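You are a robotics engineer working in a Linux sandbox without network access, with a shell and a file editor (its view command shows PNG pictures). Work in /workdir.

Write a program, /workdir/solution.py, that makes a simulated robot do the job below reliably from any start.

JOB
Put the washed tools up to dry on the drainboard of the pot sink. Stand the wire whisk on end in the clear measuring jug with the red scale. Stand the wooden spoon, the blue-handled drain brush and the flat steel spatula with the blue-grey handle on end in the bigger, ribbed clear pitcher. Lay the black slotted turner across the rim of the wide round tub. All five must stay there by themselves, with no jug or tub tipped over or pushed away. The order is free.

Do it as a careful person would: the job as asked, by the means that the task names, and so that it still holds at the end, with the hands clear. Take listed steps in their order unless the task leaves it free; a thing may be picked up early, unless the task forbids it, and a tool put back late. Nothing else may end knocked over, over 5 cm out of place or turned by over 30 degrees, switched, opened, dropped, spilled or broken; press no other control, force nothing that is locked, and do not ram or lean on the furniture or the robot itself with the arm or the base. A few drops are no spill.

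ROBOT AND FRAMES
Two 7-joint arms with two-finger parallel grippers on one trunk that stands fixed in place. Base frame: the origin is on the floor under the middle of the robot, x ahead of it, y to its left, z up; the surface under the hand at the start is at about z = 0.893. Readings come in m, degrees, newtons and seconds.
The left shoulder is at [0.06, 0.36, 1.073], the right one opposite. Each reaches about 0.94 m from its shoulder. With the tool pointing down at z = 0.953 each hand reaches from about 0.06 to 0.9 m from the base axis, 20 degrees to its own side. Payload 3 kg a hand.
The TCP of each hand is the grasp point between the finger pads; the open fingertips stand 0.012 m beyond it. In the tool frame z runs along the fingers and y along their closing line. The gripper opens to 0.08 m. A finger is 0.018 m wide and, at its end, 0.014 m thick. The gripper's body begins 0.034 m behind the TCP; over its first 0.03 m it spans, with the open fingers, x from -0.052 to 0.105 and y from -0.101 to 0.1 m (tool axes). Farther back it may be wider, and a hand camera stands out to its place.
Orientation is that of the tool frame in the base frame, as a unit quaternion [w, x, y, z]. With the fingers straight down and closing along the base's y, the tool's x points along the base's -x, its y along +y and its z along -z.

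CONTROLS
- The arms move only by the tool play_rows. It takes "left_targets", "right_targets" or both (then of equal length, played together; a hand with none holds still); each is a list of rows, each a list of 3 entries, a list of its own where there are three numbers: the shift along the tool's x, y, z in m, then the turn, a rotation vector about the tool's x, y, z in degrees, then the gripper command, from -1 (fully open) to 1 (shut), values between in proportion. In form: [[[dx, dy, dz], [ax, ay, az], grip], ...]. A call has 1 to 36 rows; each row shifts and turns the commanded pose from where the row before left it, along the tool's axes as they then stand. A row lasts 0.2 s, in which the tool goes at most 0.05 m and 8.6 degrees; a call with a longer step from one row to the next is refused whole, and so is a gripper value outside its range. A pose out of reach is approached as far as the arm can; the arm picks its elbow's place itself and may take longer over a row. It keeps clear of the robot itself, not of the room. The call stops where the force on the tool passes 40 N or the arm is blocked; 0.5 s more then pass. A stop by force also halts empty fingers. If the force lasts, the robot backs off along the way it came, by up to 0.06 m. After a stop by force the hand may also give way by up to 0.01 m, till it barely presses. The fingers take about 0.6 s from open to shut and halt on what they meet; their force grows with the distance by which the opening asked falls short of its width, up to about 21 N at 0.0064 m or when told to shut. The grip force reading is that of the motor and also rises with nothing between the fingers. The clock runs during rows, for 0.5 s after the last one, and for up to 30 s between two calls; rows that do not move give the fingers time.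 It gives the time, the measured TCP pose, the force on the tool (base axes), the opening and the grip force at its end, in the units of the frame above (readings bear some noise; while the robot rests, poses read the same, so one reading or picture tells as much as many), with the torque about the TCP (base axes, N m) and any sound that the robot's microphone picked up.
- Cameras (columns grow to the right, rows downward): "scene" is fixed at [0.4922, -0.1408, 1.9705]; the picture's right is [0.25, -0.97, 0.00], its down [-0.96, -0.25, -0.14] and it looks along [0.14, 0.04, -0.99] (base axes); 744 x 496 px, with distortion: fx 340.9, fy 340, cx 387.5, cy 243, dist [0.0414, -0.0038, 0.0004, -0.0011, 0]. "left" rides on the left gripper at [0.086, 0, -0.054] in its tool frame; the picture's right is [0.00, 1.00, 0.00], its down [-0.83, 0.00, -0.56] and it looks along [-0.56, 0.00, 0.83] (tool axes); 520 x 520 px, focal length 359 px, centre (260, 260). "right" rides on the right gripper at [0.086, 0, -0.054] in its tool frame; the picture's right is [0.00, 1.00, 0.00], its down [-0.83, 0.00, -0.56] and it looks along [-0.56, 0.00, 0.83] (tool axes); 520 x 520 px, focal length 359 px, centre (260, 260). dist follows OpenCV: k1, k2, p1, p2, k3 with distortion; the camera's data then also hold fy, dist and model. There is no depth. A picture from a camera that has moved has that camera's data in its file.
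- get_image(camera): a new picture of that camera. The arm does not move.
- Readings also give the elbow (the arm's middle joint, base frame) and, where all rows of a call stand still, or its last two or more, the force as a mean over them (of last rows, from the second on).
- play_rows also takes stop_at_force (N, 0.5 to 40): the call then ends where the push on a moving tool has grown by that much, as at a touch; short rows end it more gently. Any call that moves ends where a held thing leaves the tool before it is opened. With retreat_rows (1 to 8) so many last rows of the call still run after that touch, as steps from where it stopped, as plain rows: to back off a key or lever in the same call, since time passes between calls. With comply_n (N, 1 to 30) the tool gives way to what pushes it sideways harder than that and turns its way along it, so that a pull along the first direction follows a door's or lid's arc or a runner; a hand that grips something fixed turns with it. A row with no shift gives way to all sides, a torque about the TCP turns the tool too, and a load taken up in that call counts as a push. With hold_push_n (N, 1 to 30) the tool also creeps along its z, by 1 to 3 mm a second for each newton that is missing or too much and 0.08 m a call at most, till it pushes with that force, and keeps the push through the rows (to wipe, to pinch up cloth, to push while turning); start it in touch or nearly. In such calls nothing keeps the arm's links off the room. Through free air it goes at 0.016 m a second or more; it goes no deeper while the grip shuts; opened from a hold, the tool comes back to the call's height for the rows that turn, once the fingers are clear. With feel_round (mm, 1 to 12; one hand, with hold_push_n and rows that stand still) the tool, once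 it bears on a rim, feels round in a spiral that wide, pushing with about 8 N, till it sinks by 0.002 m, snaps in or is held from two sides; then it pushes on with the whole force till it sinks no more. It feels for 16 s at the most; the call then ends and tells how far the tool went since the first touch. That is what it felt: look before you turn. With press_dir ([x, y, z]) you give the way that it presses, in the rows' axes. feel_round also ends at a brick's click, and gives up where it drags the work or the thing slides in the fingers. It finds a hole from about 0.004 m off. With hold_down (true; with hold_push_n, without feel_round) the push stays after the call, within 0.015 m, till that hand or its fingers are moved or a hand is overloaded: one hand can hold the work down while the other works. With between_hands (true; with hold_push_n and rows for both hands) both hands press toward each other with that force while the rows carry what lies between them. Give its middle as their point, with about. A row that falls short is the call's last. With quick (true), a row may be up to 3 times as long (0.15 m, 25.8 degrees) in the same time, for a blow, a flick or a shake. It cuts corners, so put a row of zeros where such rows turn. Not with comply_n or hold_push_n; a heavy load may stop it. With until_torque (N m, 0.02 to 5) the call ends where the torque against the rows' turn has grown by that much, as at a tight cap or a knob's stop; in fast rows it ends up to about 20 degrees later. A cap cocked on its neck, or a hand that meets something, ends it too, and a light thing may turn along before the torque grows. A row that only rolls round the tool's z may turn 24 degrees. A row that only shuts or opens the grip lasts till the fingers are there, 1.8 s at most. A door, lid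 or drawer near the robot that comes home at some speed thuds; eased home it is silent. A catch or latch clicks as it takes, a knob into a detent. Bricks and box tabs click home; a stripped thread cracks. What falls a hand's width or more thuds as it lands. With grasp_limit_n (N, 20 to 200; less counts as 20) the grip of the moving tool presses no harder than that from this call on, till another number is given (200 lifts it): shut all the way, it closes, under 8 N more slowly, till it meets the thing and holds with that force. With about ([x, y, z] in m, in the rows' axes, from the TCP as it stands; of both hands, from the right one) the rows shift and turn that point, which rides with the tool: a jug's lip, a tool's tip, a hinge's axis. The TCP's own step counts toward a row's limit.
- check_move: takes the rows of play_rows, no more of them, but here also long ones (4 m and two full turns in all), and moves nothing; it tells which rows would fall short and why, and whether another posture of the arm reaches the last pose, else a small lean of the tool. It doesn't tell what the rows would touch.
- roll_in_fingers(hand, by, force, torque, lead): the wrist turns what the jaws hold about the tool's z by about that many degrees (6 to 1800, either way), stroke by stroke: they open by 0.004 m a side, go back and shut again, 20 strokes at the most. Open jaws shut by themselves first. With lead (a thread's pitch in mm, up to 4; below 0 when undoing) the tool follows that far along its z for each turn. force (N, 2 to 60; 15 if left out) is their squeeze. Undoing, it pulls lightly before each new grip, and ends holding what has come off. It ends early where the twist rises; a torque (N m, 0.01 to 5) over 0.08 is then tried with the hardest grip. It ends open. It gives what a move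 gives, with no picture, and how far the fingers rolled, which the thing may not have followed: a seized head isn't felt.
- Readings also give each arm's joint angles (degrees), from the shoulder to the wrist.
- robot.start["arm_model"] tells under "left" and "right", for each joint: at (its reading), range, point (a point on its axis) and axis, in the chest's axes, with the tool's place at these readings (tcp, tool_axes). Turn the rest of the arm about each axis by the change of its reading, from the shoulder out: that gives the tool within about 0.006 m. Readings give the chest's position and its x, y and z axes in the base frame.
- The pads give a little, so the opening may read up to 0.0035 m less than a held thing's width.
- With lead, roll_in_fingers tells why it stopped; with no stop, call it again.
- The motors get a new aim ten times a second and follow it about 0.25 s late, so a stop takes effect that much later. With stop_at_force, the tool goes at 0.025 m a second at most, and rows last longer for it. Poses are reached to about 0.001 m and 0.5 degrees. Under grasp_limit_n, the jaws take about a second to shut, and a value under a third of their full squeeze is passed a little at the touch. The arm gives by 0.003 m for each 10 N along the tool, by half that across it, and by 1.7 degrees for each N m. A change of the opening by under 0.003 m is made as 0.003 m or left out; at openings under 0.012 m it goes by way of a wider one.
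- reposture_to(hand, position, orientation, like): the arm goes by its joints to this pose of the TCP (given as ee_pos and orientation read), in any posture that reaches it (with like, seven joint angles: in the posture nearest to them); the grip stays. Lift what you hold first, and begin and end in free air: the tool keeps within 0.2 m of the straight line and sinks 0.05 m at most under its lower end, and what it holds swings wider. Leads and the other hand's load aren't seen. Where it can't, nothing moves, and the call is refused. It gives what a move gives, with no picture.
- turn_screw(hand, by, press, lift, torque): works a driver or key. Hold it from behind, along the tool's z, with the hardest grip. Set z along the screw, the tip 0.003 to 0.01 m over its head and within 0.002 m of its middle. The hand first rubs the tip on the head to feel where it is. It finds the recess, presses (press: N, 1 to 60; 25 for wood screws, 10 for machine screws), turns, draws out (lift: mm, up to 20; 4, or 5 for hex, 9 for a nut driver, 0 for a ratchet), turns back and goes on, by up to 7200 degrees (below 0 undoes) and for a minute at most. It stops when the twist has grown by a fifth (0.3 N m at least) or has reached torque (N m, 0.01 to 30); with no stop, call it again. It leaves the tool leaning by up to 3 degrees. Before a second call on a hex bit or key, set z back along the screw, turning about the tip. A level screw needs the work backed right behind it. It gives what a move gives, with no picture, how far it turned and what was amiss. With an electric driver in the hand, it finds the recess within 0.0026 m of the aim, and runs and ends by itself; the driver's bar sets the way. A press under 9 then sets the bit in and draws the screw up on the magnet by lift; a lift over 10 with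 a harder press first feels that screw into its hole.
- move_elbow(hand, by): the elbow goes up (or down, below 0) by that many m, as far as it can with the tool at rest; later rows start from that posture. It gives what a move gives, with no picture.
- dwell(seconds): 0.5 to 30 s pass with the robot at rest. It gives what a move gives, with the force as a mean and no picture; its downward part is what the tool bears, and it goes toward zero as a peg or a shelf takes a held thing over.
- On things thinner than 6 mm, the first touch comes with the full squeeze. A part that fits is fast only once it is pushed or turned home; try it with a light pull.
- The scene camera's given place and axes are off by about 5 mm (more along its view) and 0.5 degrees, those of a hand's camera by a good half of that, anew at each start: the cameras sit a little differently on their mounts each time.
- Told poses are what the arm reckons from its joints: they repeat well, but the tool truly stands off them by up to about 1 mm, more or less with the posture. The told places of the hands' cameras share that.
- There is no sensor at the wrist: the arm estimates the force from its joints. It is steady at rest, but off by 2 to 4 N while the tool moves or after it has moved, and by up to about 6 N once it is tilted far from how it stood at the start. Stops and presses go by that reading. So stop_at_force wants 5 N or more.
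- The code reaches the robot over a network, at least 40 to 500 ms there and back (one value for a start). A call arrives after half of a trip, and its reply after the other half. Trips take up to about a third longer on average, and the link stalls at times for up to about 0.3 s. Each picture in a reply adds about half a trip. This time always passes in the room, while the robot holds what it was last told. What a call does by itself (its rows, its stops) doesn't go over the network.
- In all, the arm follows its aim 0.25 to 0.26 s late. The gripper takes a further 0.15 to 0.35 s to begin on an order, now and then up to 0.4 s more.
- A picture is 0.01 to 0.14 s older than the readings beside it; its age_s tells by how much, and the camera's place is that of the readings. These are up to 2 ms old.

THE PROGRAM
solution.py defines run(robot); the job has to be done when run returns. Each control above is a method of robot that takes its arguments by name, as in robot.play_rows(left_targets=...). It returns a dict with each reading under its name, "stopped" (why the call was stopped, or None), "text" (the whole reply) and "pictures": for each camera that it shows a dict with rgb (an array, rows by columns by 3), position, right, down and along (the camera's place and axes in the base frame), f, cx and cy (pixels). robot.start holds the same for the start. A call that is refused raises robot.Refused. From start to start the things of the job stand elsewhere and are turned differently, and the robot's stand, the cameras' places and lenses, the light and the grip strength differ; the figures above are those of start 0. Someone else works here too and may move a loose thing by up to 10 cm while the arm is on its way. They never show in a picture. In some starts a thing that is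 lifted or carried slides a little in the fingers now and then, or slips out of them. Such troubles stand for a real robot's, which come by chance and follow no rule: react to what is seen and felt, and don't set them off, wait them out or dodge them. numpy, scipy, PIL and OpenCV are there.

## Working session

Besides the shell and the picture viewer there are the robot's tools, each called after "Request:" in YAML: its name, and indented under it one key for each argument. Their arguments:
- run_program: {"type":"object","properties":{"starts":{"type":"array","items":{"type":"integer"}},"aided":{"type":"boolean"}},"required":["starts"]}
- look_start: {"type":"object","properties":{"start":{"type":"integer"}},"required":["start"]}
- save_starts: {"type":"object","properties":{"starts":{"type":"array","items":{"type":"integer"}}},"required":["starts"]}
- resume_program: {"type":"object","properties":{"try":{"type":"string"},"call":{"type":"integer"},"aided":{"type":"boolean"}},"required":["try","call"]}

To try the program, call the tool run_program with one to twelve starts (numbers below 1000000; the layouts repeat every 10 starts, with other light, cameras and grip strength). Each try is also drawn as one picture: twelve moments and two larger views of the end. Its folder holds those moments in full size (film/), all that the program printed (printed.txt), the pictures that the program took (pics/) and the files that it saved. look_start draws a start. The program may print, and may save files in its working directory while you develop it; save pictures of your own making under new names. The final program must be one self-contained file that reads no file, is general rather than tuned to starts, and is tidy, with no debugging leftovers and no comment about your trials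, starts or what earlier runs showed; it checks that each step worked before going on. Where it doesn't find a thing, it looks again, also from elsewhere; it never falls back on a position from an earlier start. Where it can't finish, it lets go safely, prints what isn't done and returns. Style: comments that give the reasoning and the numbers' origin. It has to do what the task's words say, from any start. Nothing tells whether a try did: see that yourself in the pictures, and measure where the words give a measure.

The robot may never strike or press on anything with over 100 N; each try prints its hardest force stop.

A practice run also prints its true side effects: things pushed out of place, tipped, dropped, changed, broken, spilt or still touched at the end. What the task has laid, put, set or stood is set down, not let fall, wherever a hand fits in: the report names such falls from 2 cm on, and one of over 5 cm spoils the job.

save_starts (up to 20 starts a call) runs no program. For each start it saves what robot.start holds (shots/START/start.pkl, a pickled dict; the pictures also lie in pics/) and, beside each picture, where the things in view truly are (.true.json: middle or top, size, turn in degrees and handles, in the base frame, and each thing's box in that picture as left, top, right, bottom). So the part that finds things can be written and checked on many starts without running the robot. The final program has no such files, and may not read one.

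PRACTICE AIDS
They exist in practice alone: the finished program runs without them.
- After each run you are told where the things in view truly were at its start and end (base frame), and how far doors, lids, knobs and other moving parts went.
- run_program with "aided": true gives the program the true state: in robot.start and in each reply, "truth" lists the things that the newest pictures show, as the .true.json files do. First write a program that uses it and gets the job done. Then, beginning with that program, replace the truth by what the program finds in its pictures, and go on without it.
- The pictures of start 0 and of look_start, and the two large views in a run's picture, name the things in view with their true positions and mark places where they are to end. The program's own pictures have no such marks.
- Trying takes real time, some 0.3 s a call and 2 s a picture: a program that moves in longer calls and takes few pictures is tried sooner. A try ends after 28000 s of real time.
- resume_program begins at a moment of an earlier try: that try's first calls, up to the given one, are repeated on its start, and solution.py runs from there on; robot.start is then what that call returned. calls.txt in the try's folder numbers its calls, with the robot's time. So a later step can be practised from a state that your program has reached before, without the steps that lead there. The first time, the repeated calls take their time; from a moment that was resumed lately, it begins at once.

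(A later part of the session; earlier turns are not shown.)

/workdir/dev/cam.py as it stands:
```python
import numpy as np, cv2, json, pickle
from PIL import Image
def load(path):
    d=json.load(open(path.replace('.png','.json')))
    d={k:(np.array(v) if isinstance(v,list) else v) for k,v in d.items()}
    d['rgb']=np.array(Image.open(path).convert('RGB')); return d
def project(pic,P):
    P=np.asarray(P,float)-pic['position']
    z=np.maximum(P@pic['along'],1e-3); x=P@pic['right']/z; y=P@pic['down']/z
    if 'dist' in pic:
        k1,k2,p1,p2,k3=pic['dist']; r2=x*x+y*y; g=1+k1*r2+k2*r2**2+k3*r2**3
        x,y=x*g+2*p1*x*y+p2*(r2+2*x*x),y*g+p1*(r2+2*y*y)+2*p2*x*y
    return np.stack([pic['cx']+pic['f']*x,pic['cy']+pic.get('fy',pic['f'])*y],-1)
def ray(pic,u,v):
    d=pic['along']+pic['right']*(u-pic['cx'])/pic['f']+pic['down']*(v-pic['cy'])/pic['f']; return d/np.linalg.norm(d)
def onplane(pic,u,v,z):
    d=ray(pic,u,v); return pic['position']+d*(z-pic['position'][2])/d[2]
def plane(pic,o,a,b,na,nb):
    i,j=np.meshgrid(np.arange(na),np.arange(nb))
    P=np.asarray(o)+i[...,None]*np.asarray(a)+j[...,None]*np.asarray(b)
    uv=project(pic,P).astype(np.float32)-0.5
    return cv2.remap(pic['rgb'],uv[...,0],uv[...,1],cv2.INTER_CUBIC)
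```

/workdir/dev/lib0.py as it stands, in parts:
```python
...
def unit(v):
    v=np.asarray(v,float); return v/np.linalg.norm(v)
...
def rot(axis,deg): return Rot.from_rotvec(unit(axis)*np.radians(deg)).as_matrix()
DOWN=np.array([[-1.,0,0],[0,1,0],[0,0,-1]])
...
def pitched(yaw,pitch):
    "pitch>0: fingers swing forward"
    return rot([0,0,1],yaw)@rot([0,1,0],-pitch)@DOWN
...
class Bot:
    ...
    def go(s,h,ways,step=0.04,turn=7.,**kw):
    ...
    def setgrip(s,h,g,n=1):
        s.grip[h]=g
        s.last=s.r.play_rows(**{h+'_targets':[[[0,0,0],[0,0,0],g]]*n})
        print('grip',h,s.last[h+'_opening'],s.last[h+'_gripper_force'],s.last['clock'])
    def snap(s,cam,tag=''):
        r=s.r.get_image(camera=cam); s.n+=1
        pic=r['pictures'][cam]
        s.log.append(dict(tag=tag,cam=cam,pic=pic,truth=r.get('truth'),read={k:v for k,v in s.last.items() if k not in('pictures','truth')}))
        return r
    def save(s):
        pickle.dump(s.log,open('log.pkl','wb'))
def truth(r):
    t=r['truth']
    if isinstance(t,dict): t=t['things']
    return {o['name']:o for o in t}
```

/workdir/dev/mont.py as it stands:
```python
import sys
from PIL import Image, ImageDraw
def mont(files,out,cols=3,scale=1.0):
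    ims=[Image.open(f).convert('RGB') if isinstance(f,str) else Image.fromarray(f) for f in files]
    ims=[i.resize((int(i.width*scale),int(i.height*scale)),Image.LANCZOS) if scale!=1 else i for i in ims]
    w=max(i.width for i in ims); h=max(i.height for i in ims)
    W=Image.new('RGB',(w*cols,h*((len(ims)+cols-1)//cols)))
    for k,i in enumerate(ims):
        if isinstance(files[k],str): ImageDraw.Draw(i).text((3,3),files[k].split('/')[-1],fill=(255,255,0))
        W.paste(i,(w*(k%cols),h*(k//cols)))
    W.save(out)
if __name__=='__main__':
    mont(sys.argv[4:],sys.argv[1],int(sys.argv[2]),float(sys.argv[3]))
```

View /tmp/a.png

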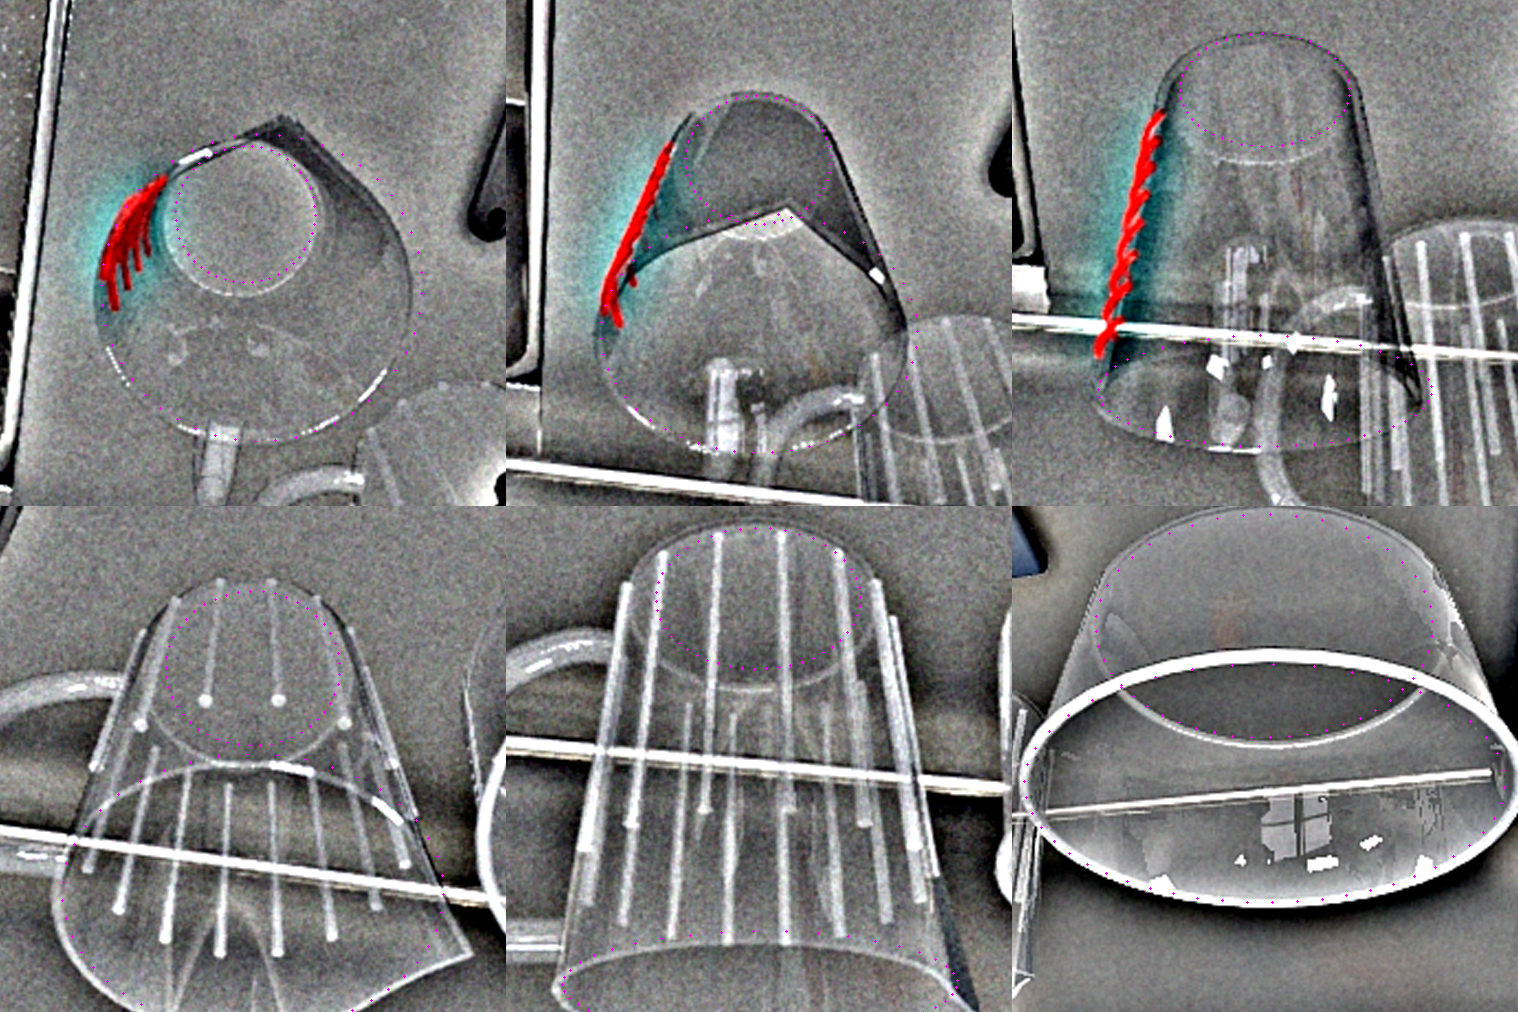

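```bash
cd /workdir; cat > /tmp/t.py <<'EOF'
import sys; sys.path.insert(0,'/workdir/dev')
from cam import *
from mont import mont
P='/workdir/runs/002_start3/pics/'
def top(f,z=0.893,s=0.0015,x1=1.15,y1=0.45,n=(640,640)):
    pic=load(f); im=plane(pic,[x1,y1,z],[0,-s,0],[-s,0,0],*n).copy()
    for x in np.arange(0.2,1.2,0.1):
        v=int((x1-x)/s); cv2.line(im,(0,v),(10,v),(255,255,0)); cv2.putText(im,'%.1f'%x,(12,v+4),0,0.4,(255,255,0))
    for y in np.arange(-0.5,0.5,0.1):
        u=int((y1-y)/s); cv2.line(im,(u,0),(u,10),(255,255,0)); cv2.putText(im,'%.1f'%y,(u-10,22),0,0.4,(255,255,0))
    return im
mont([top(P+'003_scene.png'),top('/workdir/shots/0/pics/000_scene.png',x1=1.2)],'/tmp/a.png',2)
# triangulate rail silhouettes: rays in xz-plane
for f,pts in (('034_left.png',[(300,44),(300,56)]),('030_right.png',[(260,0),(260,45),(260,56)]),):
    pic=load(P+f); print(f,pic['position'])
    for u,v in pts: print((u,v),[onplane(pic,u,v,z).round(3) for z in (0.893,0.93)])
pic=load(P+'034_left.png')
for u,v in ((378,260),(388,260),(422,260)): print((u,v),[onplane(pic,u,v,z).round(3) for z in (0.893,0.93)])
pic=load(P+'042_left.png'); print(pic['position'])
for u,v in ((30,90),(30,60),(30,50),(100,155),(100,125),(100,118)): print((u,v),[onplane(pic,u,v,z).round(3) for z in (0.893,0.93,0.95)])
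pic=load(P+'038_left.png'); print(pic['position'])
for u,v in ((260,404),(260,450),(260,285)):
    d=ray(pic,u,v); print((u,v),[(pic['position']+d*(x-pic['position'][0])/d[0]).round(3) for x in (0.9,0.95,1.0)])
EOF
python3 /tmp/t.py
```

```text
034_left.png [0.4379 0.1195 1.2596]
(300, 44) [array([0.261, 0.16 , 0.893]), array([0.278, 0.156, 0.93 ])]
(300, 56) [array([0.272, 0.16 , 0.893]), array([0.288, 0.156, 0.93 ])]
030_right.png [ 0.4389 -0.0498  1.2591]
(260, 0) [array([ 0.22 , -0.049,  0.893]), array([ 0.242, -0.049,  0.93 ])]
(260, 45) [array([ 0.261, -0.049,  0.893]), array([ 0.279, -0.049,  0.93 ])]
(260, 56) [array([ 0.271, -0.049,  0.893]), array([ 0.288, -0.049,  0.93 ])]
(378, 260) [array([0.471, 0.242, 0.893]), array([0.468, 0.229, 0.93 ])]
(388, 260) [array([0.471, 0.252, 0.893]), array([0.468, 0.239, 0.93 ])]
(422, 260) [array([0.471, 0.287, 0.893]), array([0.468, 0.27 , 0.93 ])]
[0.5005 0.2679 1.137 ]
(30, 90) [array([ 0.22 , -0.15 ,  0.893]), array([ 0.263, -0.087,  0.93 ]), array([ 0.286, -0.052,  0.95 ])]
(30, 60) [array([ 0.257, -0.093,  0.893]), array([ 0.294, -0.038,  0.93 ]), array([ 0.314, -0.009,  0.95 ])]
(30, 50) [array([ 0.267, -0.077,  0.893]), array([ 0.302, -0.025,  0.93 ]), array([0.321, 0.003, 0.95 ])]
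(100, 155) [array([ 0.212, -0.36 ,  0.893]), array([ 0.256, -0.265,  0.93 ]), array([ 0.279, -0.213,  0.95 ])]
(100, 125) [array([ 0.264, -0.243,  0.893]), array([ 0.3  , -0.165,  0.93 ]), array([ 0.319, -0.124,  0.95 ])]
(100, 118) [array([ 0.274, -0.221,  0.893]), array([ 0.308, -0.147,  0.93 ]), array([ 0.327, -0.107,  0.95 ])]
[0.4403 0.1591 1.1891]
(260, 404) [array([0.9  , 0.079, 1.077]), array([0.95 , 0.07 , 1.065]), array([1.   , 0.062, 1.053])]
(260, 450) [array([0.9  , 0.079, 1.128]), array([0.95 , 0.07 , 1.121]), array([1.   , 0.061, 1.114])]
(260, 285) [array([0.9  , 0.08 , 0.905]), array([0.95 , 0.071, 0.874]), array([1.   , 0.062, 0.843])]
```

View /tmp/a.png

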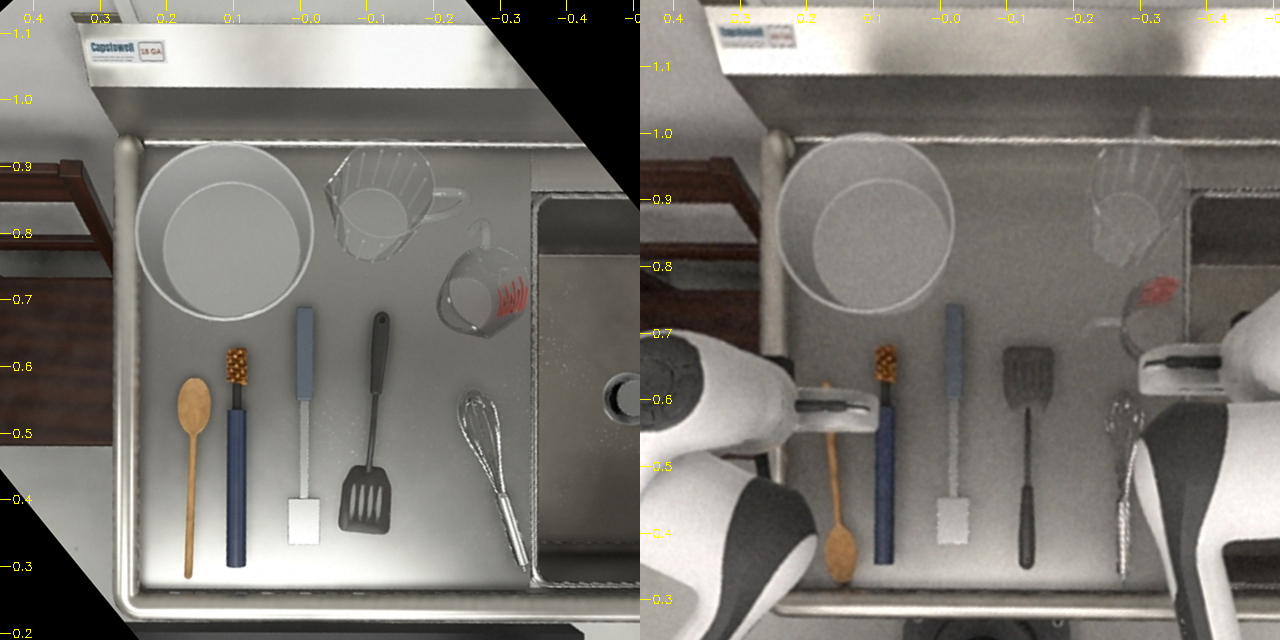

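```bash
cd /workdir/dev && cat > e2.py <<'EOF'
def run(robot):
    b=Bot(robot); T=truth(robot.start)
    b.go('left',[([0.45,0.50,1.25],DOWN)])
    b.go('right',[([0.45,-0.3,1.15],DOWN)])
    b.snap('scene')
    b.setgrip('right',1,3)
    for x in (0.29,0.30,0.31,0.32,0.36):
        b.go('right',[([x,-0.18,0.98],DOWN)])
        r=b.go('right',[([x,-0.18,0.89],DOWN)],step=0.004,stop_at_force=6)
        print('probe',x,r['right_ee_pos'])
        b.go('right',[([x,-0.18,0.99],DOWN)])
    b.setgrip('right',0.0,3)
    def F():
        r=robot.dwell(seconds=4); return np.array(r['right_force']+r['right_torque'])
    for name,s,flip,z in (('whisk',-0.08,0,0.908),('whisk',0.06,1,0.922),('turner',-0.06,0,0.907),('grey-handled spatula',0.07,1,0.907),('drain brush',-0.09,0,0.908),('wooden spoon',-0.095,0,0.907)):
        o=truth(b.last).get(name,T[name]); yaw=o['yaw'] if name!='drain brush' else o['yaw']+90
        if name.startswith('grey'): yaw=0
        a=np.array([np.cos(np.radians(yaw)),np.sin(np.radians(yaw)),0]); p=np.array(o['centre'])+s*a; p[2]=z
        R=pitched(yaw,0)
        b.grip['right']=-0.6 if name=='whisk' else -0.2
        b.go('right',[(p+[0,0,0.1],R)])
        b.go('right',[(p,R)],step=0.02)
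        b.setgrip('right',1,1)
        b.snap('right',name)
        b.go('right',[(p+[0,0,0.12],R)],step=0.02)
        print(name,'nopic',truth(b.last).get(name))
        r=b.snap('right',name); print(name,truth(r).get(name))
        f1=F()
        r=b.snap('right',name); print(name,truth(r).get(name))
        b.go('right',[(p+[0,0,0.008],R)],step=0.02)
        f1=F()
        b.setgrip('right',-0.6 if name=='whisk' else -0.2,1)
        f2=F(); print('WEIGHT',name,np.round(f1-f2,3))
        b.go('right',[(p+[0,0,0.12],R)])
    b.save()
EOF
cat lib0.py e2.py > ../solution.py
```

```text
(no output)
```

Request:
run_program:
  starts: [2]
  aided: true

```text
start 2: the program ran to its end; ended at 219 s after 98 calls; force stops 2, the hardest at 40 N; side effects: turner lies in round tub, not on its rim; picture: runs/003_start2/film.png
truly, at the start (base frame, m): whisk middle [0.519, -0.242, 0.92], turned 3.0 degrees; measure sink top [0.75, -0.25, 0.897], turned 0.0 degrees; wooden spoon middle [0.52, 0.18, 0.901], turned 0.0 degrees; pitcher sink top [0.87, -0.11, 0.897], turned -90.0 degrees; drain brush middle [0.52, 0.09, 0.908], turned -90.0 degrees; grey-handled spatula middle [0.567, -0.01, 0.898], turned 0.0 degrees; turner middle [0.52, -0.12, 0.903], turned 0.0 degrees; round tub middle [0.83, 0.1, 0.947], turned -90.0 degrees; measuring jug middle [0.776, -0.25, 0.961], turned 0.0 degrees; pitcher middle [0.87, -0.142, 0.977], turned -90.0 degrees
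truly, at the end (base frame, m): whisk middle [0.521, -0.241, 0.92], turned 2.0 degrees; measure sink top [0.75, -0.25, 0.897], turned 0.0 degrees; wooden spoon middle [0.519, 0.18, 0.901], turned 0.0 degrees; pitcher sink top [0.87, -0.11, 0.897], turned -90.0 degrees; drain brush middle [0.52, 0.09, 0.908], turned -90.0 degrees; grey-handled spatula middle [0.568, -0.011, 0.898], turned 0.0 degrees; turner middle [0.521, -0.12, 0.903], turned 0.0 degrees; round tub middle [0.83, 0.1, 0.947], turned -90.0 degrees
 [-0.09, -0.17, 0.07] open 0.0485 []
grip right 0.0293 38.9 165.6
right t 168.3 err [0.0003 0.     0.0003] 0.58 q [22.7, 9.5, 28.9, 114.3, -5.0, 57.7, 53.7] F [-0.4, 0.3, -2.6] T [-0.04, 0.08, -0.19] open 0.0293 []
drain brush nopic {'name': 'drain brush', 'centre': [0.52, 0.091, 1.027], 'size': [0.03, 0.32, 0.03], 'yaw': -89.0, 'tilt': 1, 'foot_top_z': [1.01, 1.043]}
drain brush {'name': 'drain brush', 'centre': [0.52, 0.091, 1.027], 'size': [0.03, 0.32, 0.03], 'yaw': -89.0, 'tilt': 1, 'foot_top_z': [1.01, 1.043]}
drain brush {'name': 'drain brush', 'centre': [0.52, 0.091, 1.026], 'size': [0.03, 0.32, 0.03], 'yaw': -89.0, 'tilt': 1, 'foot_top_z': [1.01, 1.043]}
right t 176.8 err [0.0007 0.0004 0.0001] 0.4 q [23.5, 19.9, 27.9, 119.4, -13.7, 43.7, 60.2] F [0.3, 0.5, -2.2] T [-0.12, 0.11, 0.07] open 0.0293 []
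grip right 0.0483 0.0 183.3
WEIGHT drain brush [ 0.5   0.2  -0.4  -0.01  0.2   0.01]
right t 189.9 err [ 0.0001 -0.0008 -0.0002] 0.41 q [21.1, 9.3, 30.6, 114.9, -5.4, 57.0, 54.1] F [1.3, 1.2, 0.0] T [-0.3, 0.15, 0.06] open 0.0483 []
right t 191.4 err [-0.0004  0.     -0.0003] 0.28 q [29.8, 24.1, 30.1, 98.8, -13.4, 60.9, 64.2] F [-1.2, 0.0, 0.7] T [-0.04, -0.14, 0.06] open 0.0483 []
right t 193.3 err [0.0004 0.     0.0005] 0.34 q [32.1, 31.6, 26.6, 103.1, -18.1, 49.3, 67.5] F [-1.0, 1.2, 0.9] T [-0.22, -0.17, 0.05] open 0.0483 []
grip right 0.0112 38.8 195.1
right t 197.9 err [ 0.001  -0.0002 -0.0005] 0.47 q [30.6, 22.9, 29.2, 97.3, -12.2, 63.3, 63.7] F [0.1, 0.0, -1.8] T [-0.15, 0.08, 0.13] open 0.0112 []
wooden spoon nopic {'name': 'wooden spoon', 'centre': [0.521, 0.179, 1.019], 'size': [0.299, 0.048, 0.016], 'yaw': 0.0, 'tilt': 2, 'foot_top_z': [1.009, 1.029], 'handles': [[0.461, 0.18, 1.018]]}
wooden spoon {'name': 'wooden spoon', 'centre': [0.52, 0.179, 1.019], 'size': [0.299, 0.048, 0.016], 'yaw': 0.0, 'tilt': 2, 'foot_top_z': [1.01, 1.029], 'handles': [[0.461, 0.18, 1.018]]}
wooden spoon {'name': 'wooden spoon', 'centre': [0.52, 0.179, 1.019], 'size': [0.299, 0.048, 0.016], 'yaw': 0.0, 'tilt': 2, 'foot_top_z': [1.009, 1.029], 'handles': [[0.461, 0.18, 1.018]]}
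right t 206.3 err [-0.      0.0008  0.0006] 0.34 q [31.1, 31.1, 27.9, 102.9, -18.3, 50.3, 67.1] F [-0.1, -0.1, -0.7] T [-0.05, 0.02, 0.02] open 0.0112 []
grip right 0.0483 0.1 212.8
WEIGHT wooden spoon [ 0.1   0.   -0.4   0.    0.06 -0.01]
right t 219.3 err [-0.0006  0.0001 -0.0003] 0.28 q [29.5, 22.6, 30.5, 98.0, -12.7, 62.7, 63.6] F [-0.4, 1.8, -0.4] T [-0.33, -0.13, 0.11] open 0.0483 []
```

```bash
cd /workdir; grep -v "^right t\|^left t" runs/003_start2/printed.txt | cut -c1-210 | grep -v nopic | head -42
```

```text
grip right 0.0 30.1 7.1
STOPPED stopped in row 9 (right hand): the force on the tool changed by as much as was asked; the commanded pose now lies on the row's line, as far along as the tool got
probe 0.29 [0.2906, -0.1792, 0.9528]
STOPPED stopped in row 9 (right hand): the force on the tool changed by as much as was asked; the commanded pose now lies on the row's line, as far along as the tool got
probe 0.3 [0.3, -0.1797, 0.9528]
STOPPED stopped in row 9 (right hand): the force on the tool passed its limit at 40 N (the readings are from after the stop); the commanded pose is now the measured one
probe 0.31 [0.3098, -0.1802, 0.9531]
STOPPED stopped in row 9 (right hand): the force on the tool changed by as much as was asked; the commanded pose now lies on the row's line, as far along as the tool got
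probe 0.32 [0.3199, -0.1805, 0.951]
STOPPED stopped in row 21 (right hand): the force on the tool passed its limit at 40 N (the readings are from after the stop); the commanded pose is now the measured one
probe 0.36 [0.36, -0.1798, 0.9054]
grip right 0.0401 0.1 38.4
grip right 0.0196 39.1 44.0
whisk {'name': 'whisk', 'centre': [0.519, -0.242, 1.039], 'size': [0.289, 0.056, 0.053], 'yaw': 2.0, 'tilt': 1, 'foot_top_z': [1.012, 1.066], 'handles': [[0.439, -0.247, 1.026]]}
whisk {'name': 'whisk', 'centre': [0.519, -0.242, 1.039], 'size': [0.289, 0.056, 0.053], 'yaw': 2.0, 'tilt': 1, 'foot_top_z': [1.011, 1.066], 'handles': [[0.439, -0.247, 1.026]]}
grip right 0.064 0.1 62.1
WEIGHT whisk [-0.6  -0.2  -0.1  -0.05  0.03  0.04]
grip right 0.0473 38.8 74.3
whisk {'name': 'whisk', 'centre': [0.523, -0.241, 1.018], 'size': [0.289, 0.056, 0.053], 'yaw': 2.0, 'tilt': 18, 'foot_top_z': [0.948, 1.088], 'handles': [[0.451, -0.245, 0.982]]}
whisk {'name': 'whisk', 'centre': [0.523, -0.241, 1.018], 'size': [0.289, 0.056, 0.053], 'yaw': 2.0, 'tilt': 19, 'foot_top_z': [0.946, 1.089], 'handles': [[0.451, -0.245, 0.98]]}
grip right 0.064 0.0 92.4
WEIGHT whisk [ 0.    0.   -0.4  -0.01  0.01  0.02]
grip right 0.0188 38.9 104.8
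turner {'name': 'turner', 'centre': [0.52, -0.12, 1.023], 'size': [0.327, 0.077, 0.019], 'yaw': 0.0, 'tilt': 1, 'foot_top_z': [1.012, 1.033], 'handles': [[0.414, -0.12, 1.022]]}
turner {'name': 'turner', 'centre': [0.52, -0.12, 1.023], 'size': [0.327, 0.077, 0.019], 'yaw': 0.0, 'tilt': 1, 'foot_top_z': [1.013, 1.033], 'handles': [[0.414, -0.12, 1.022]]}
grip right 0.0479 0.1 122.5
WEIGHT turner [ 0.3   0.1  -1.   -0.03  0.09  0.05]
grip right 0.0255 38.8 134.7
grey-handled spatula {'name': 'grey-handled spatula', 'centre': [0.568, -0.01, 1.019], 'size': [0.012, 0.048, 0.355], 'yaw': 2.0, 'tilt': 89, 'foot_top_z': [1.01, 1.027], 'handles': [[0.69, -0.01, 1.02]]}
grey-handled spatula {'name': 'grey-handled spatula', 'centre': [0.568, -0.01, 1.019], 'size': [0.012, 0.048, 0.355], 'yaw': 2.0, 'tilt': 89, 'foot_top_z': [1.01, 1.027], 'handles': [[0.69, -0.01, 1.02]]}
grip right 0.0485 0.1 152.8
WEIGHT grey-handled spatula [ 0.2   0.6  -0.4  -0.05 -0.08  0.01]
grip right 0.0293 38.9 165.6
drain brush {'name': 'drain brush', 'centre': [0.52, 0.091, 1.027], 'size': [0.03, 0.32, 0.03], 'yaw': -89.0, 'tilt': 1, 'foot_top_z': [1.01, 1.043]}
drain brush {'name': 'drain brush', 'centre': [0.52, 0.091, 1.026], 'size': [0.03, 0.32, 0.03], 'yaw': -89.0, 'tilt': 1, 'foot_top_z': [1.01, 1.043]}
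grip right 0.0483 0.0 183.3
WEIGHT drain brush [ 0.5   0.2  -0.4  -0.01  0.2   0.01]
grip right 0.0112 38.8 195.1
wooden spoon {'name': 'wooden spoon', 'centre': [0.52, 0.179, 1.019], 'size': [0.299, 0.048, 0.016], 'yaw': 0.0, 'tilt': 2, 'foot_top_z': [1.01, 1.029], 'handles': [[0.461, 0.18, 1.018]]}
wooden spoon {'name': 'wooden spoon', 'centre': [0.52, 0.179, 1.019], 'size': [0.299, 0.048, 0.016], 'yaw': 0.0, 'tilt': 2, 'foot_top_z': [1.009, 1.029], 'handles': [[0.461, 0.18, 1.018]]}
grip right 0.0483 0.1 212.8
WEIGHT wooden spoon [ 0.1   0.   -0.4   0.    0.06 -0.01]
```

```bash
cd /workdir/dev && cat > kin0.py <<'EOF'
import numpy as np, pickle
from lib0 import *
class Kin:
    def __init__(s,start,h):
        m=start['arm_model'][h]; c=np.array(start['chest position']); A=np.array(start['chest axes']).T
        s.q0=np.radians(m['at']); s.lo,s.hi=np.radians(m['range']).T
        s.pt=np.array(m['point'])@A.T+c; s.ax=np.array([unit(a) for a in m['axis']])@A.T
        s.tcp=A@np.array(m['tcp'])+c; s.R0=A@np.array(m['tool_axes']).T
        s.K=np.array([np.cross(np.eye(3),a) for a in s.ax]); s.K2=s.K@s.K
    def fk(s,q):
        q=np.atleast_2d(q); d=q-s.q0; n=len(q)
        R=np.broadcast_to(np.eye(3),(n,3,3)); t=np.zeros((n,3)); P=[];Ax=[]
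        for i in range(7):
            P.append(R@s.pt[i]+t); Ax.append(R@s.ax[i])
            Ri=np.eye(3)+np.sin(d[:,i,None,None])*s.K[i]+(1-np.cos(d[:,i,None,None]))*s.K2[i]
            R=R@Ri; t=P[-1]-R@s.pt[i]
        return R@s.tcp+t,R@s.R0,np.stack(P,1),np.stack(Ax,1)
    def ik(s,p,R,q,it=60,center=0.0):
        q=np.atleast_2d(q).copy()
        for k in range(it):
            tp,tR,P,Ax=s.fk(q)
            e=np.concatenate([p-tp,0.3*Rot.from_matrix(R@tR.transpose(0,2,1)).as_rotvec()],1)
            J=np.concatenate([np.cross(Ax,tp[:,None]-P),0.3*Ax],2).transpose(0,2,1)
            Ji=J.transpose(0,2,1)@np.linalg.inv(J@J.transpose(0,2,1)+4e-4*np.eye(6))
            m=np.radians(35); z=np.maximum(s.lo+m-q,0)-np.maximum(q-s.hi+m,0)
            z=z*center*(k<it-8)
            dq=(Ji@(e[...,None]-J@z[...,None]))[...,0]+z
            dq*=np.minimum(1,0.25/np.abs(dq).max(1,keepdims=True).clip(1e-9))
            q=np.clip(q+dq,s.lo,s.hi); q[:,3]=np.maximum(q[:,3],np.radians(24))
        return q,np.linalg.norm(e,axis=1)
def upright(psi,pitch,up=1):
    z=np.array([np.cos(np.radians(psi)),np.sin(np.radians(psi)),0]); x=np.array([0,0,up*1.]); R=np.c_[x,np.cross(z,x),z]
    return rot(np.cross([0,0,1],z),pitch)@R
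if __name__=='__main__':
    np.set_printoptions(linewidth=200,suppress=True)
    st=pickle.load(open('../shots/2/start.pkl','rb')); k=Kin(st,'right')
    print(k.fk(np.radians([32.1,31.6,26.6,103.1,-18.1,49.3,67.5]))[0], k.fk(np.radians([4.9, 3.6, 16.1, 116.3, -10.0, 35.3, 17.9]))[0])
    rng=np.random.default_rng(0)
    for tgt in ([0.87,-0.01],[0.77,-0.06],[0.65,-0.15]):
      for z in (1.14,1.32):
        print('target',tgt,z)
        for psi in (-30,0,30,60,90):
            for pitch in (0,25):
                q0=np.radians([0,0,0,90,0,30,-90])+np.radians([40,30,40,30,120,40,120])*rng.uniform(-1,1,(60,7))
                q,e=k.ik(np.array(tgt+[z]),upright(psi,pitch),q0,center=0.3)
                el=k.fk(q)[2][:,3]
                ok=(e<0.002)&(el[:,2]>1.2)
                mar=np.degrees(np.minimum(q-k.lo,k.hi-q).min(1)); mar[~ok]=-99
                out=''
                for sg in (1,-1):
                    mm=np.where(np.sign(q[:,6]+0.8)==sg,mar,-99); i=mm.argmax()
                    out+=('%3d %-42s'%(mm[i],np.degrees(q[i]).round().astype(int)) if mm[i]>0 else ' '*46)+' | '
                print('  psi',psi,'pitch',pitch,'\t',out)
EOF
python3 kin0.py
```

```text
[[0.42564947 0.18024425 0.90713469]] [[ 0.66379529 -0.13844165  1.11436136]]
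target [0.87, -0.01] 1.14
  psi -30 pitch 0 	                                                |                                                | 
  psi -30 pitch 25 	                                                |                                                | 
  psi 0 pitch 0 	  51 [  44   48  -32   64 -112   21  -42]       |  43 [  33   44  -14   65 -120   27  -46]       | 
  psi 0 pitch 25 	                                                |  55 [  24   43    0   64  -67   23 -104]       | 
  psi 30 pitch 0 	   6 [ 30  45 -10  61 158  17  28]              |                                                | 
  psi 30 pitch 25 	   0 [ 50  51 -41  64  88  19 118]              |  43 [  -8   56   48   65  -69   11 -148]       | 
  psi 60 pitch 0 	  53 [ 16  46   4  64 109  44  61]              |                                                | 
  psi 60 pitch 25 	  23 [ 31  48 -21  58  84  46  96]              |                                                | 
  psi 90 pitch 0 	                                                |                                                | 
  psi 90 pitch 25 	                                                |                                                | 
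target [0.87, -0.01] 1.32
  psi -30 pitch 0 	                                                |                                                | 
  psi -30 pitch 25 	                                                |                                                | 
  psi 0 pitch 0 	                                                |  45 [   4   46   40   52 -118   35  -90]       | 
  psi 0 pitch 25 	                                                |  32 [  41   51  -38   38    0   36 -148]       | 
  psi 30 pitch 0 	  25 [31 47 -5 43 90  2 94]                     |  28 [   2   55   38   46  -68   -4 -142]       | 
  psi 30 pitch 25 	                                                |  38 [  -3   54   60   45  -54   33 -170]       | 
  psi 60 pitch 0 	  29 [17 45  5 45 87 40 90]                     |                                                | 
  psi 60 pitch 25 	                                                |                                                | 
  psi 90 pitch 0 	                                                |                                                | 
  psi 90 pitch 25 	                                                |                                                | 
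target [0.77, -0.06] 1.14
  psi -30 pitch 0 	                                                |  68 [ 51  31 -22  91 -96  61 -56]              | 
  psi -30 pitch 25 	                                                |  72 [ 32  27  -1  87 -74  56 -78]              | 
  psi 0 pitch 0 	  29 [  44   22  -21   99 -134   36  -31]       |  22 [  -9   26   41  102 -141   48  -47]       | 
  psi 0 pitch 25 	   4 [-128  -43  150   62  145  -28   63]       |  61 [ -14   27   46   96 -102   33  -83]       | 
  psi 30 pitch 0 	   0 [ 38  21 -17  99 164  31  20]              |                                                | 
  psi 30 pitch 25 	  35 [ 36  24  -8  92 101   3  81]              |  30 [ -18   33   40   91  -99   -3 -105]       | 
  psi 60 pitch 0 	  57 [-20  31  45  97 107  39  42]              |                                                | 
  psi 60 pitch 25 	  39 [ 28  22 -11  94  86  40  79]              |                                                | 
  psi 90 pitch 0 	  55 [ 3 38  8 79 90 80 64]                     |                                                | 
  psi 90 pitch 25 	  43 [ 36  40 -39  74  90  86  75]              |                                                | 
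target [0.77, -0.06] 1.32
  psi -30 pitch 0 	                                                |  73 [ 58  25 -32  79 -84  56 -77]              | 
  psi -30 pitch 25 	                                                |  64 [  68   33  -55   70  -32   52 -110]       | 
  psi 0 pitch 0 	  15 [ 71  48 -64  64 134 -17  88]              |  52 [  49   16  -30   87 -111   21  -59]       | 
  psi 0 pitch 25 	                                                |  74 [ -23   25   61   84  -80   41 -111]       | 
  psi 30 pitch 0 	  23 [ 47  17 -26  82 140  11  47]              |  25 [ -39   54   87   83 -139   14  -95]       | 
  psi 30 pitch 25 	                                                |  50 [ -35   32   70   89  -53   17 -155]       | 
  psi 60 pitch 0 	  49 [-16  20  41  87  94  36  70]              |                                                | 
  psi 60 pitch 25 	  16 [-119  -28  119   78   87   60  102]       |  13 [ -36   70  103   80  -57   42 -196]       | 
  psi 90 pitch 0 	  36 [ 7 32  2 65 90 81 83]                     |                                                | 
  psi 90 pitch 25 	  20 [ 22  40 -26  45  81  90  98]              |                                                | 
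target [0.65, -0.15] 1.14
  psi -30 pitch 0 	  50 [-70 -33  93 124 -89  42 -44]              |  49 [  74    7  -41  124 -105   67  -47]       | 
  psi -30 pitch 25 	                                                |  53 [-34   2  65 121 -83  54 -68]              | 
  psi 0 pitch 0 	  19 [ -41   -6   64  131 -144   41  -22]       |                                                | 
  psi 0 pitch 25 	  25 [-77 -33 100 113 132  -7  88]              |  49 [  30   -3  -13  124 -108   17  -64]       | 
  psi 30 pitch 0 	   4 [-24  -5  41 131 160  40  19]              |                                                | 
  psi 30 pitch 25 	  38 [-26  -1  50 120 125   7  53]              |  34 [ 111  -32  -93  118 -130    4  -84]       | 
  psi 60 pitch 0 	  45 [-18   2  27 128 116  61  43]              |                                                | 
  psi 60 pitch 25 	  50 [-26  -2  38 124  88  43  69]              |   0 [ 133  -37 -117   96 -139  -33  -90]       | 
  psi 90 pitch 0 	  62 [ -1  15   1 112  90  90  53]              |                                                | 
  psi 90 pitch 25 	  56 [ 58  18 -61 108  81  87  63]              |                                                | 
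target [0.65, -0.15] 1.32
  psi -30 pitch 0 	                                                |  60 [-28 -11  56 114 -93  57 -69]              | 
  psi -30 pitch 25 	                                                |  68 [ 70  -7 -36 106 -71  63 -91]              | 
  psi 0 pitch 0 	  37 [  -9  -13   26  116 -127   21  -46]       |  37 [  27  -12   -6  118 -126   26  -52]       | 
  psi 0 pitch 25 	                                                |  58 [  66  -16  -41  116  -73   29 -108]       | 
  psi 30 pitch 0 	  26 [-45 -25  57 119 137  29  61]              |  25 [ 111  -65  -71  117 -139   23 -101]       | 
  psi 30 pitch 25 	   6 [-56 -33  62 116  87  35 113]              |  50 [  97  -37  -69  118  -66   18 -146]       | 
  psi 60 pitch 0 	  53 [ 42 -10 -30 117 102  48  65]              |   4 [ 123  -49  -93   91 -135  -29  -95]       | 
  psi 60 pitch 25 	  24 [-25 -10  33 110  73  52  95]              |  20 [ 116  -72  -66  112  -56   39 -189]       | 
  psi 90 pitch 0 	  45 [ -1   6   1 101  90  90  73]              |                                                | 
  psi 90 pitch 25 	  35 [ 36   7 -36  91  69  87  84]              |                                                | 
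```

```bash
cd /workdir/dev && cat > /tmp/t.py <<'EOF'
import sys,re; sys.path.insert(0,'/workdir/dev')
from kin0 import *
np.set_printoptions(linewidth=200,suppress=True,precision=0)
from scipy.spatial.transform import Slerp
for run,s in (('002_start3',3),('003_start2',2)):
  st=pickle.load(open(f'/workdir/shots/{s}/start.pkl','rb'))
  for h in ('right','left'):
    k=Kin(st,h); qs=[np.degrees(k.q0)]
    for l in open(f'/workdir/runs/{run}/printed.txt'):
        if l.startswith(h+' t '): qs.append(np.array(eval(re.search(r' q (\[.*?\])',l).group(1))))
    for a,b in zip(qs,qs[1:]):
        if np.abs(a-b).max()<20: continue
        p,R,_,_=k.fk(np.radians([a,b])); sl=Slerp([0,1],Rot.from_matrix(R)); q=np.radians(a)
        for t in np.linspace(0,1,15)[1:]:
            q,e=k.ik(p[0]+t*(p[1]-p[0]),sl(t).as_matrix(),q,it=4)
        print(h[0],a,b,'pred-real',np.degrees(q[0])-b)
EOF
python3 /tmp/t.py
```

```text
r [  6. -22.   9. 129.   3.  72.  13.] [ -4. -26. -12. 118.  -5.  88. -15.] pred-real [ 0. -0. -0. -0. -0.  0.  0.]
r [ -4. -26. -12. 118.  -5.  88. -15.] [  8.  42.   0.  32.  -1. 128.  -1.] pred-real [ 0. -1. -0.  2.  0. -1. -0.]
r [  8.  42.   0.  32.  -1. 128.  -1.] [  8.  -4.   1. 106.   0.  77.  -1.] pred-real [ 0.  0. -0.  0. -0. -0.  0.]
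r [  8.  -4.   1. 106.   0.  77.  -1.] [  6.  -8.  -7. 122.  12.  56. -52.] pred-real [ 0. -0. -0.  0. -0. -0.  0.]
r [  6.  -8.  -7. 122.  12.  56. -52.] [  2. -23.   8. 146.   6.  30.  -5.] pred-real [-0. -0.  0. -0.  0.  0. -0.]
r [  2. -23.   8. 146.   6.  30.  -5.] [ -2. -20.   8. 113.   3.  87.   5.] pred-real [-0. -0.  0. -0.  0.  0. -0.]
r [ -2. -20.   8. 113.   3.  87.   5.] [ 12.  46.  11.  22.  -6. 126.  12.] pred-real [-2. -6.  2. 11. -0. -5.  1.]
r [ 12.  46.  11.  22.  -6. 126.  12.] [11. 30. 13. 59. -7. 92. 12.] pred-real [  3.  29.  40. -35. -42.  27.   1.]
r [11. 30. 13. 59. -7. 92. 12.] [ -4.  15.  18.  93.   5.  59. -35.] pred-real [-0.  0.  0.  0. -0. -0.  0.]
r [ -4.  15.  18.  93.   5.  59. -35.] [  5.   4.  16. 116. -10.  35.  18.] pred-real [-0.  0.  0. -0. -0.  0.  0.]
r [  5.   4.  16. 116. -10.  35.  18.] [ -0. -21.   7. 114.   2.  87.   6.] pred-real [-0. -0.  0. -0.  0.  0. -0.]
r [ -0. -21.   7. 114.   2.  87.   6.] [  4.   0.  13. 102.   8. 106.  17.] pred-real [-0.  0.  0.  0. -0. -0.  0.]
r [ 12.  11.  20.  89.  12. 105.  33.] [ -7. -26. -10. 118.  -4.  88. -16.] pred-real [-1.  0.  0.  0.  0. -0. -0.]
r [ -7. -26. -10. 118.  -4.  88. -16.] [  7.  -9.  18. 132.   3.  57.  23.] pred-real [-0. -0.  0. -0.  0.  0. -0.]
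r [  7.  -9.  18. 132.   3.  57.  23.] [ 14.  -9.  12. 132.   2.  57. -66.] pred-real [-0. -0.  0. -0.  0.  0. -0.]
l [ 16. -21.   9. 114.   3.  87.  24.] [  3. -27. -18. 118.  -8.  88. -12.] pred-real [ 1. -0. -1. -0. -0.  0.  0.]
l [  3. -27. -18. 118.  -8.  88. -12.] [ 18.   5.   7.  96.  11. 106.  25.] pred-real [ 1. -0. -1. -0.  0.  0. -0.]
l [ 18.   5.   7.  96.  11. 106.  25.] [ 19.  45.   6.  23.   2. 130.  18.] pred-real [-1. -5.  0. 10.  0. -5. -0.]
l [ 19.  45.   6.  23.   2. 130.  18.] [ 18. -17.   7. 129.  -4.  48.  18.] pred-real [-65. 105. 119.  -7. -83.  62.  45.]
l [ 18. -17.   7. 129.  -4.  48.  18.] [ 54. -27. -40. 135.  39.  57. -95.] pred-real [ 0. -0. -0.  0. -0. -0.  0.]
r [  1. -30.   6. 136.   3.  73.   6.] [ 18. -44.  23. 170.  20.  53.  23.] pred-real [-0. -0.  0. -0.  0.  0. -0.]
r [  3.  -9.  15. 156.   4.  32.  11.] [  4. -24.  12. 150.   7.  54.   8.] pred-real [-0. -0.  0. -0.  0.  0. -0.]
r [  4. -24.  12. 150.   7.  54.   8.] [  3. -10.  14. 156.   4.  33.  11.] pred-real [-0. -0.  0. -0.  0.  0. -0.]
r [  3. -10.  14. 156.   4.  33.  11.] [  4. -24.  12. 150.   6.  54.   9.] pred-real [-0. -0.  0. -0.  0.  0. -0.]
r [  4. -24.  12. 150.   6.  54.   9.] [  1.   1.  12. 125.   0.  54.  11.] pred-real [-0.  0.  0.  0. -0. -0.  0.]
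r [ 10. -12.  20. 138.   5.  53.  27.] [ 13.  27.  22.  92. -11.  63.  38.] pred-real [ 2. -0. -2.  0.  1. -0. -1.]
r [ 13.  26.  22.  91. -10.  65.  38.] [ 23.  11.  29. 116.  -7.  55.  55.] pred-real [-1.  0.  1. -0. -0.  0.  0.]
l [ 13.   4.   5. 101.  -0.  75.  18.] [ -1. -27. -14. 118.  -6.  88. -14.] pred-real [ 0. -0. -0. -0. -0.  0.  0.]
```

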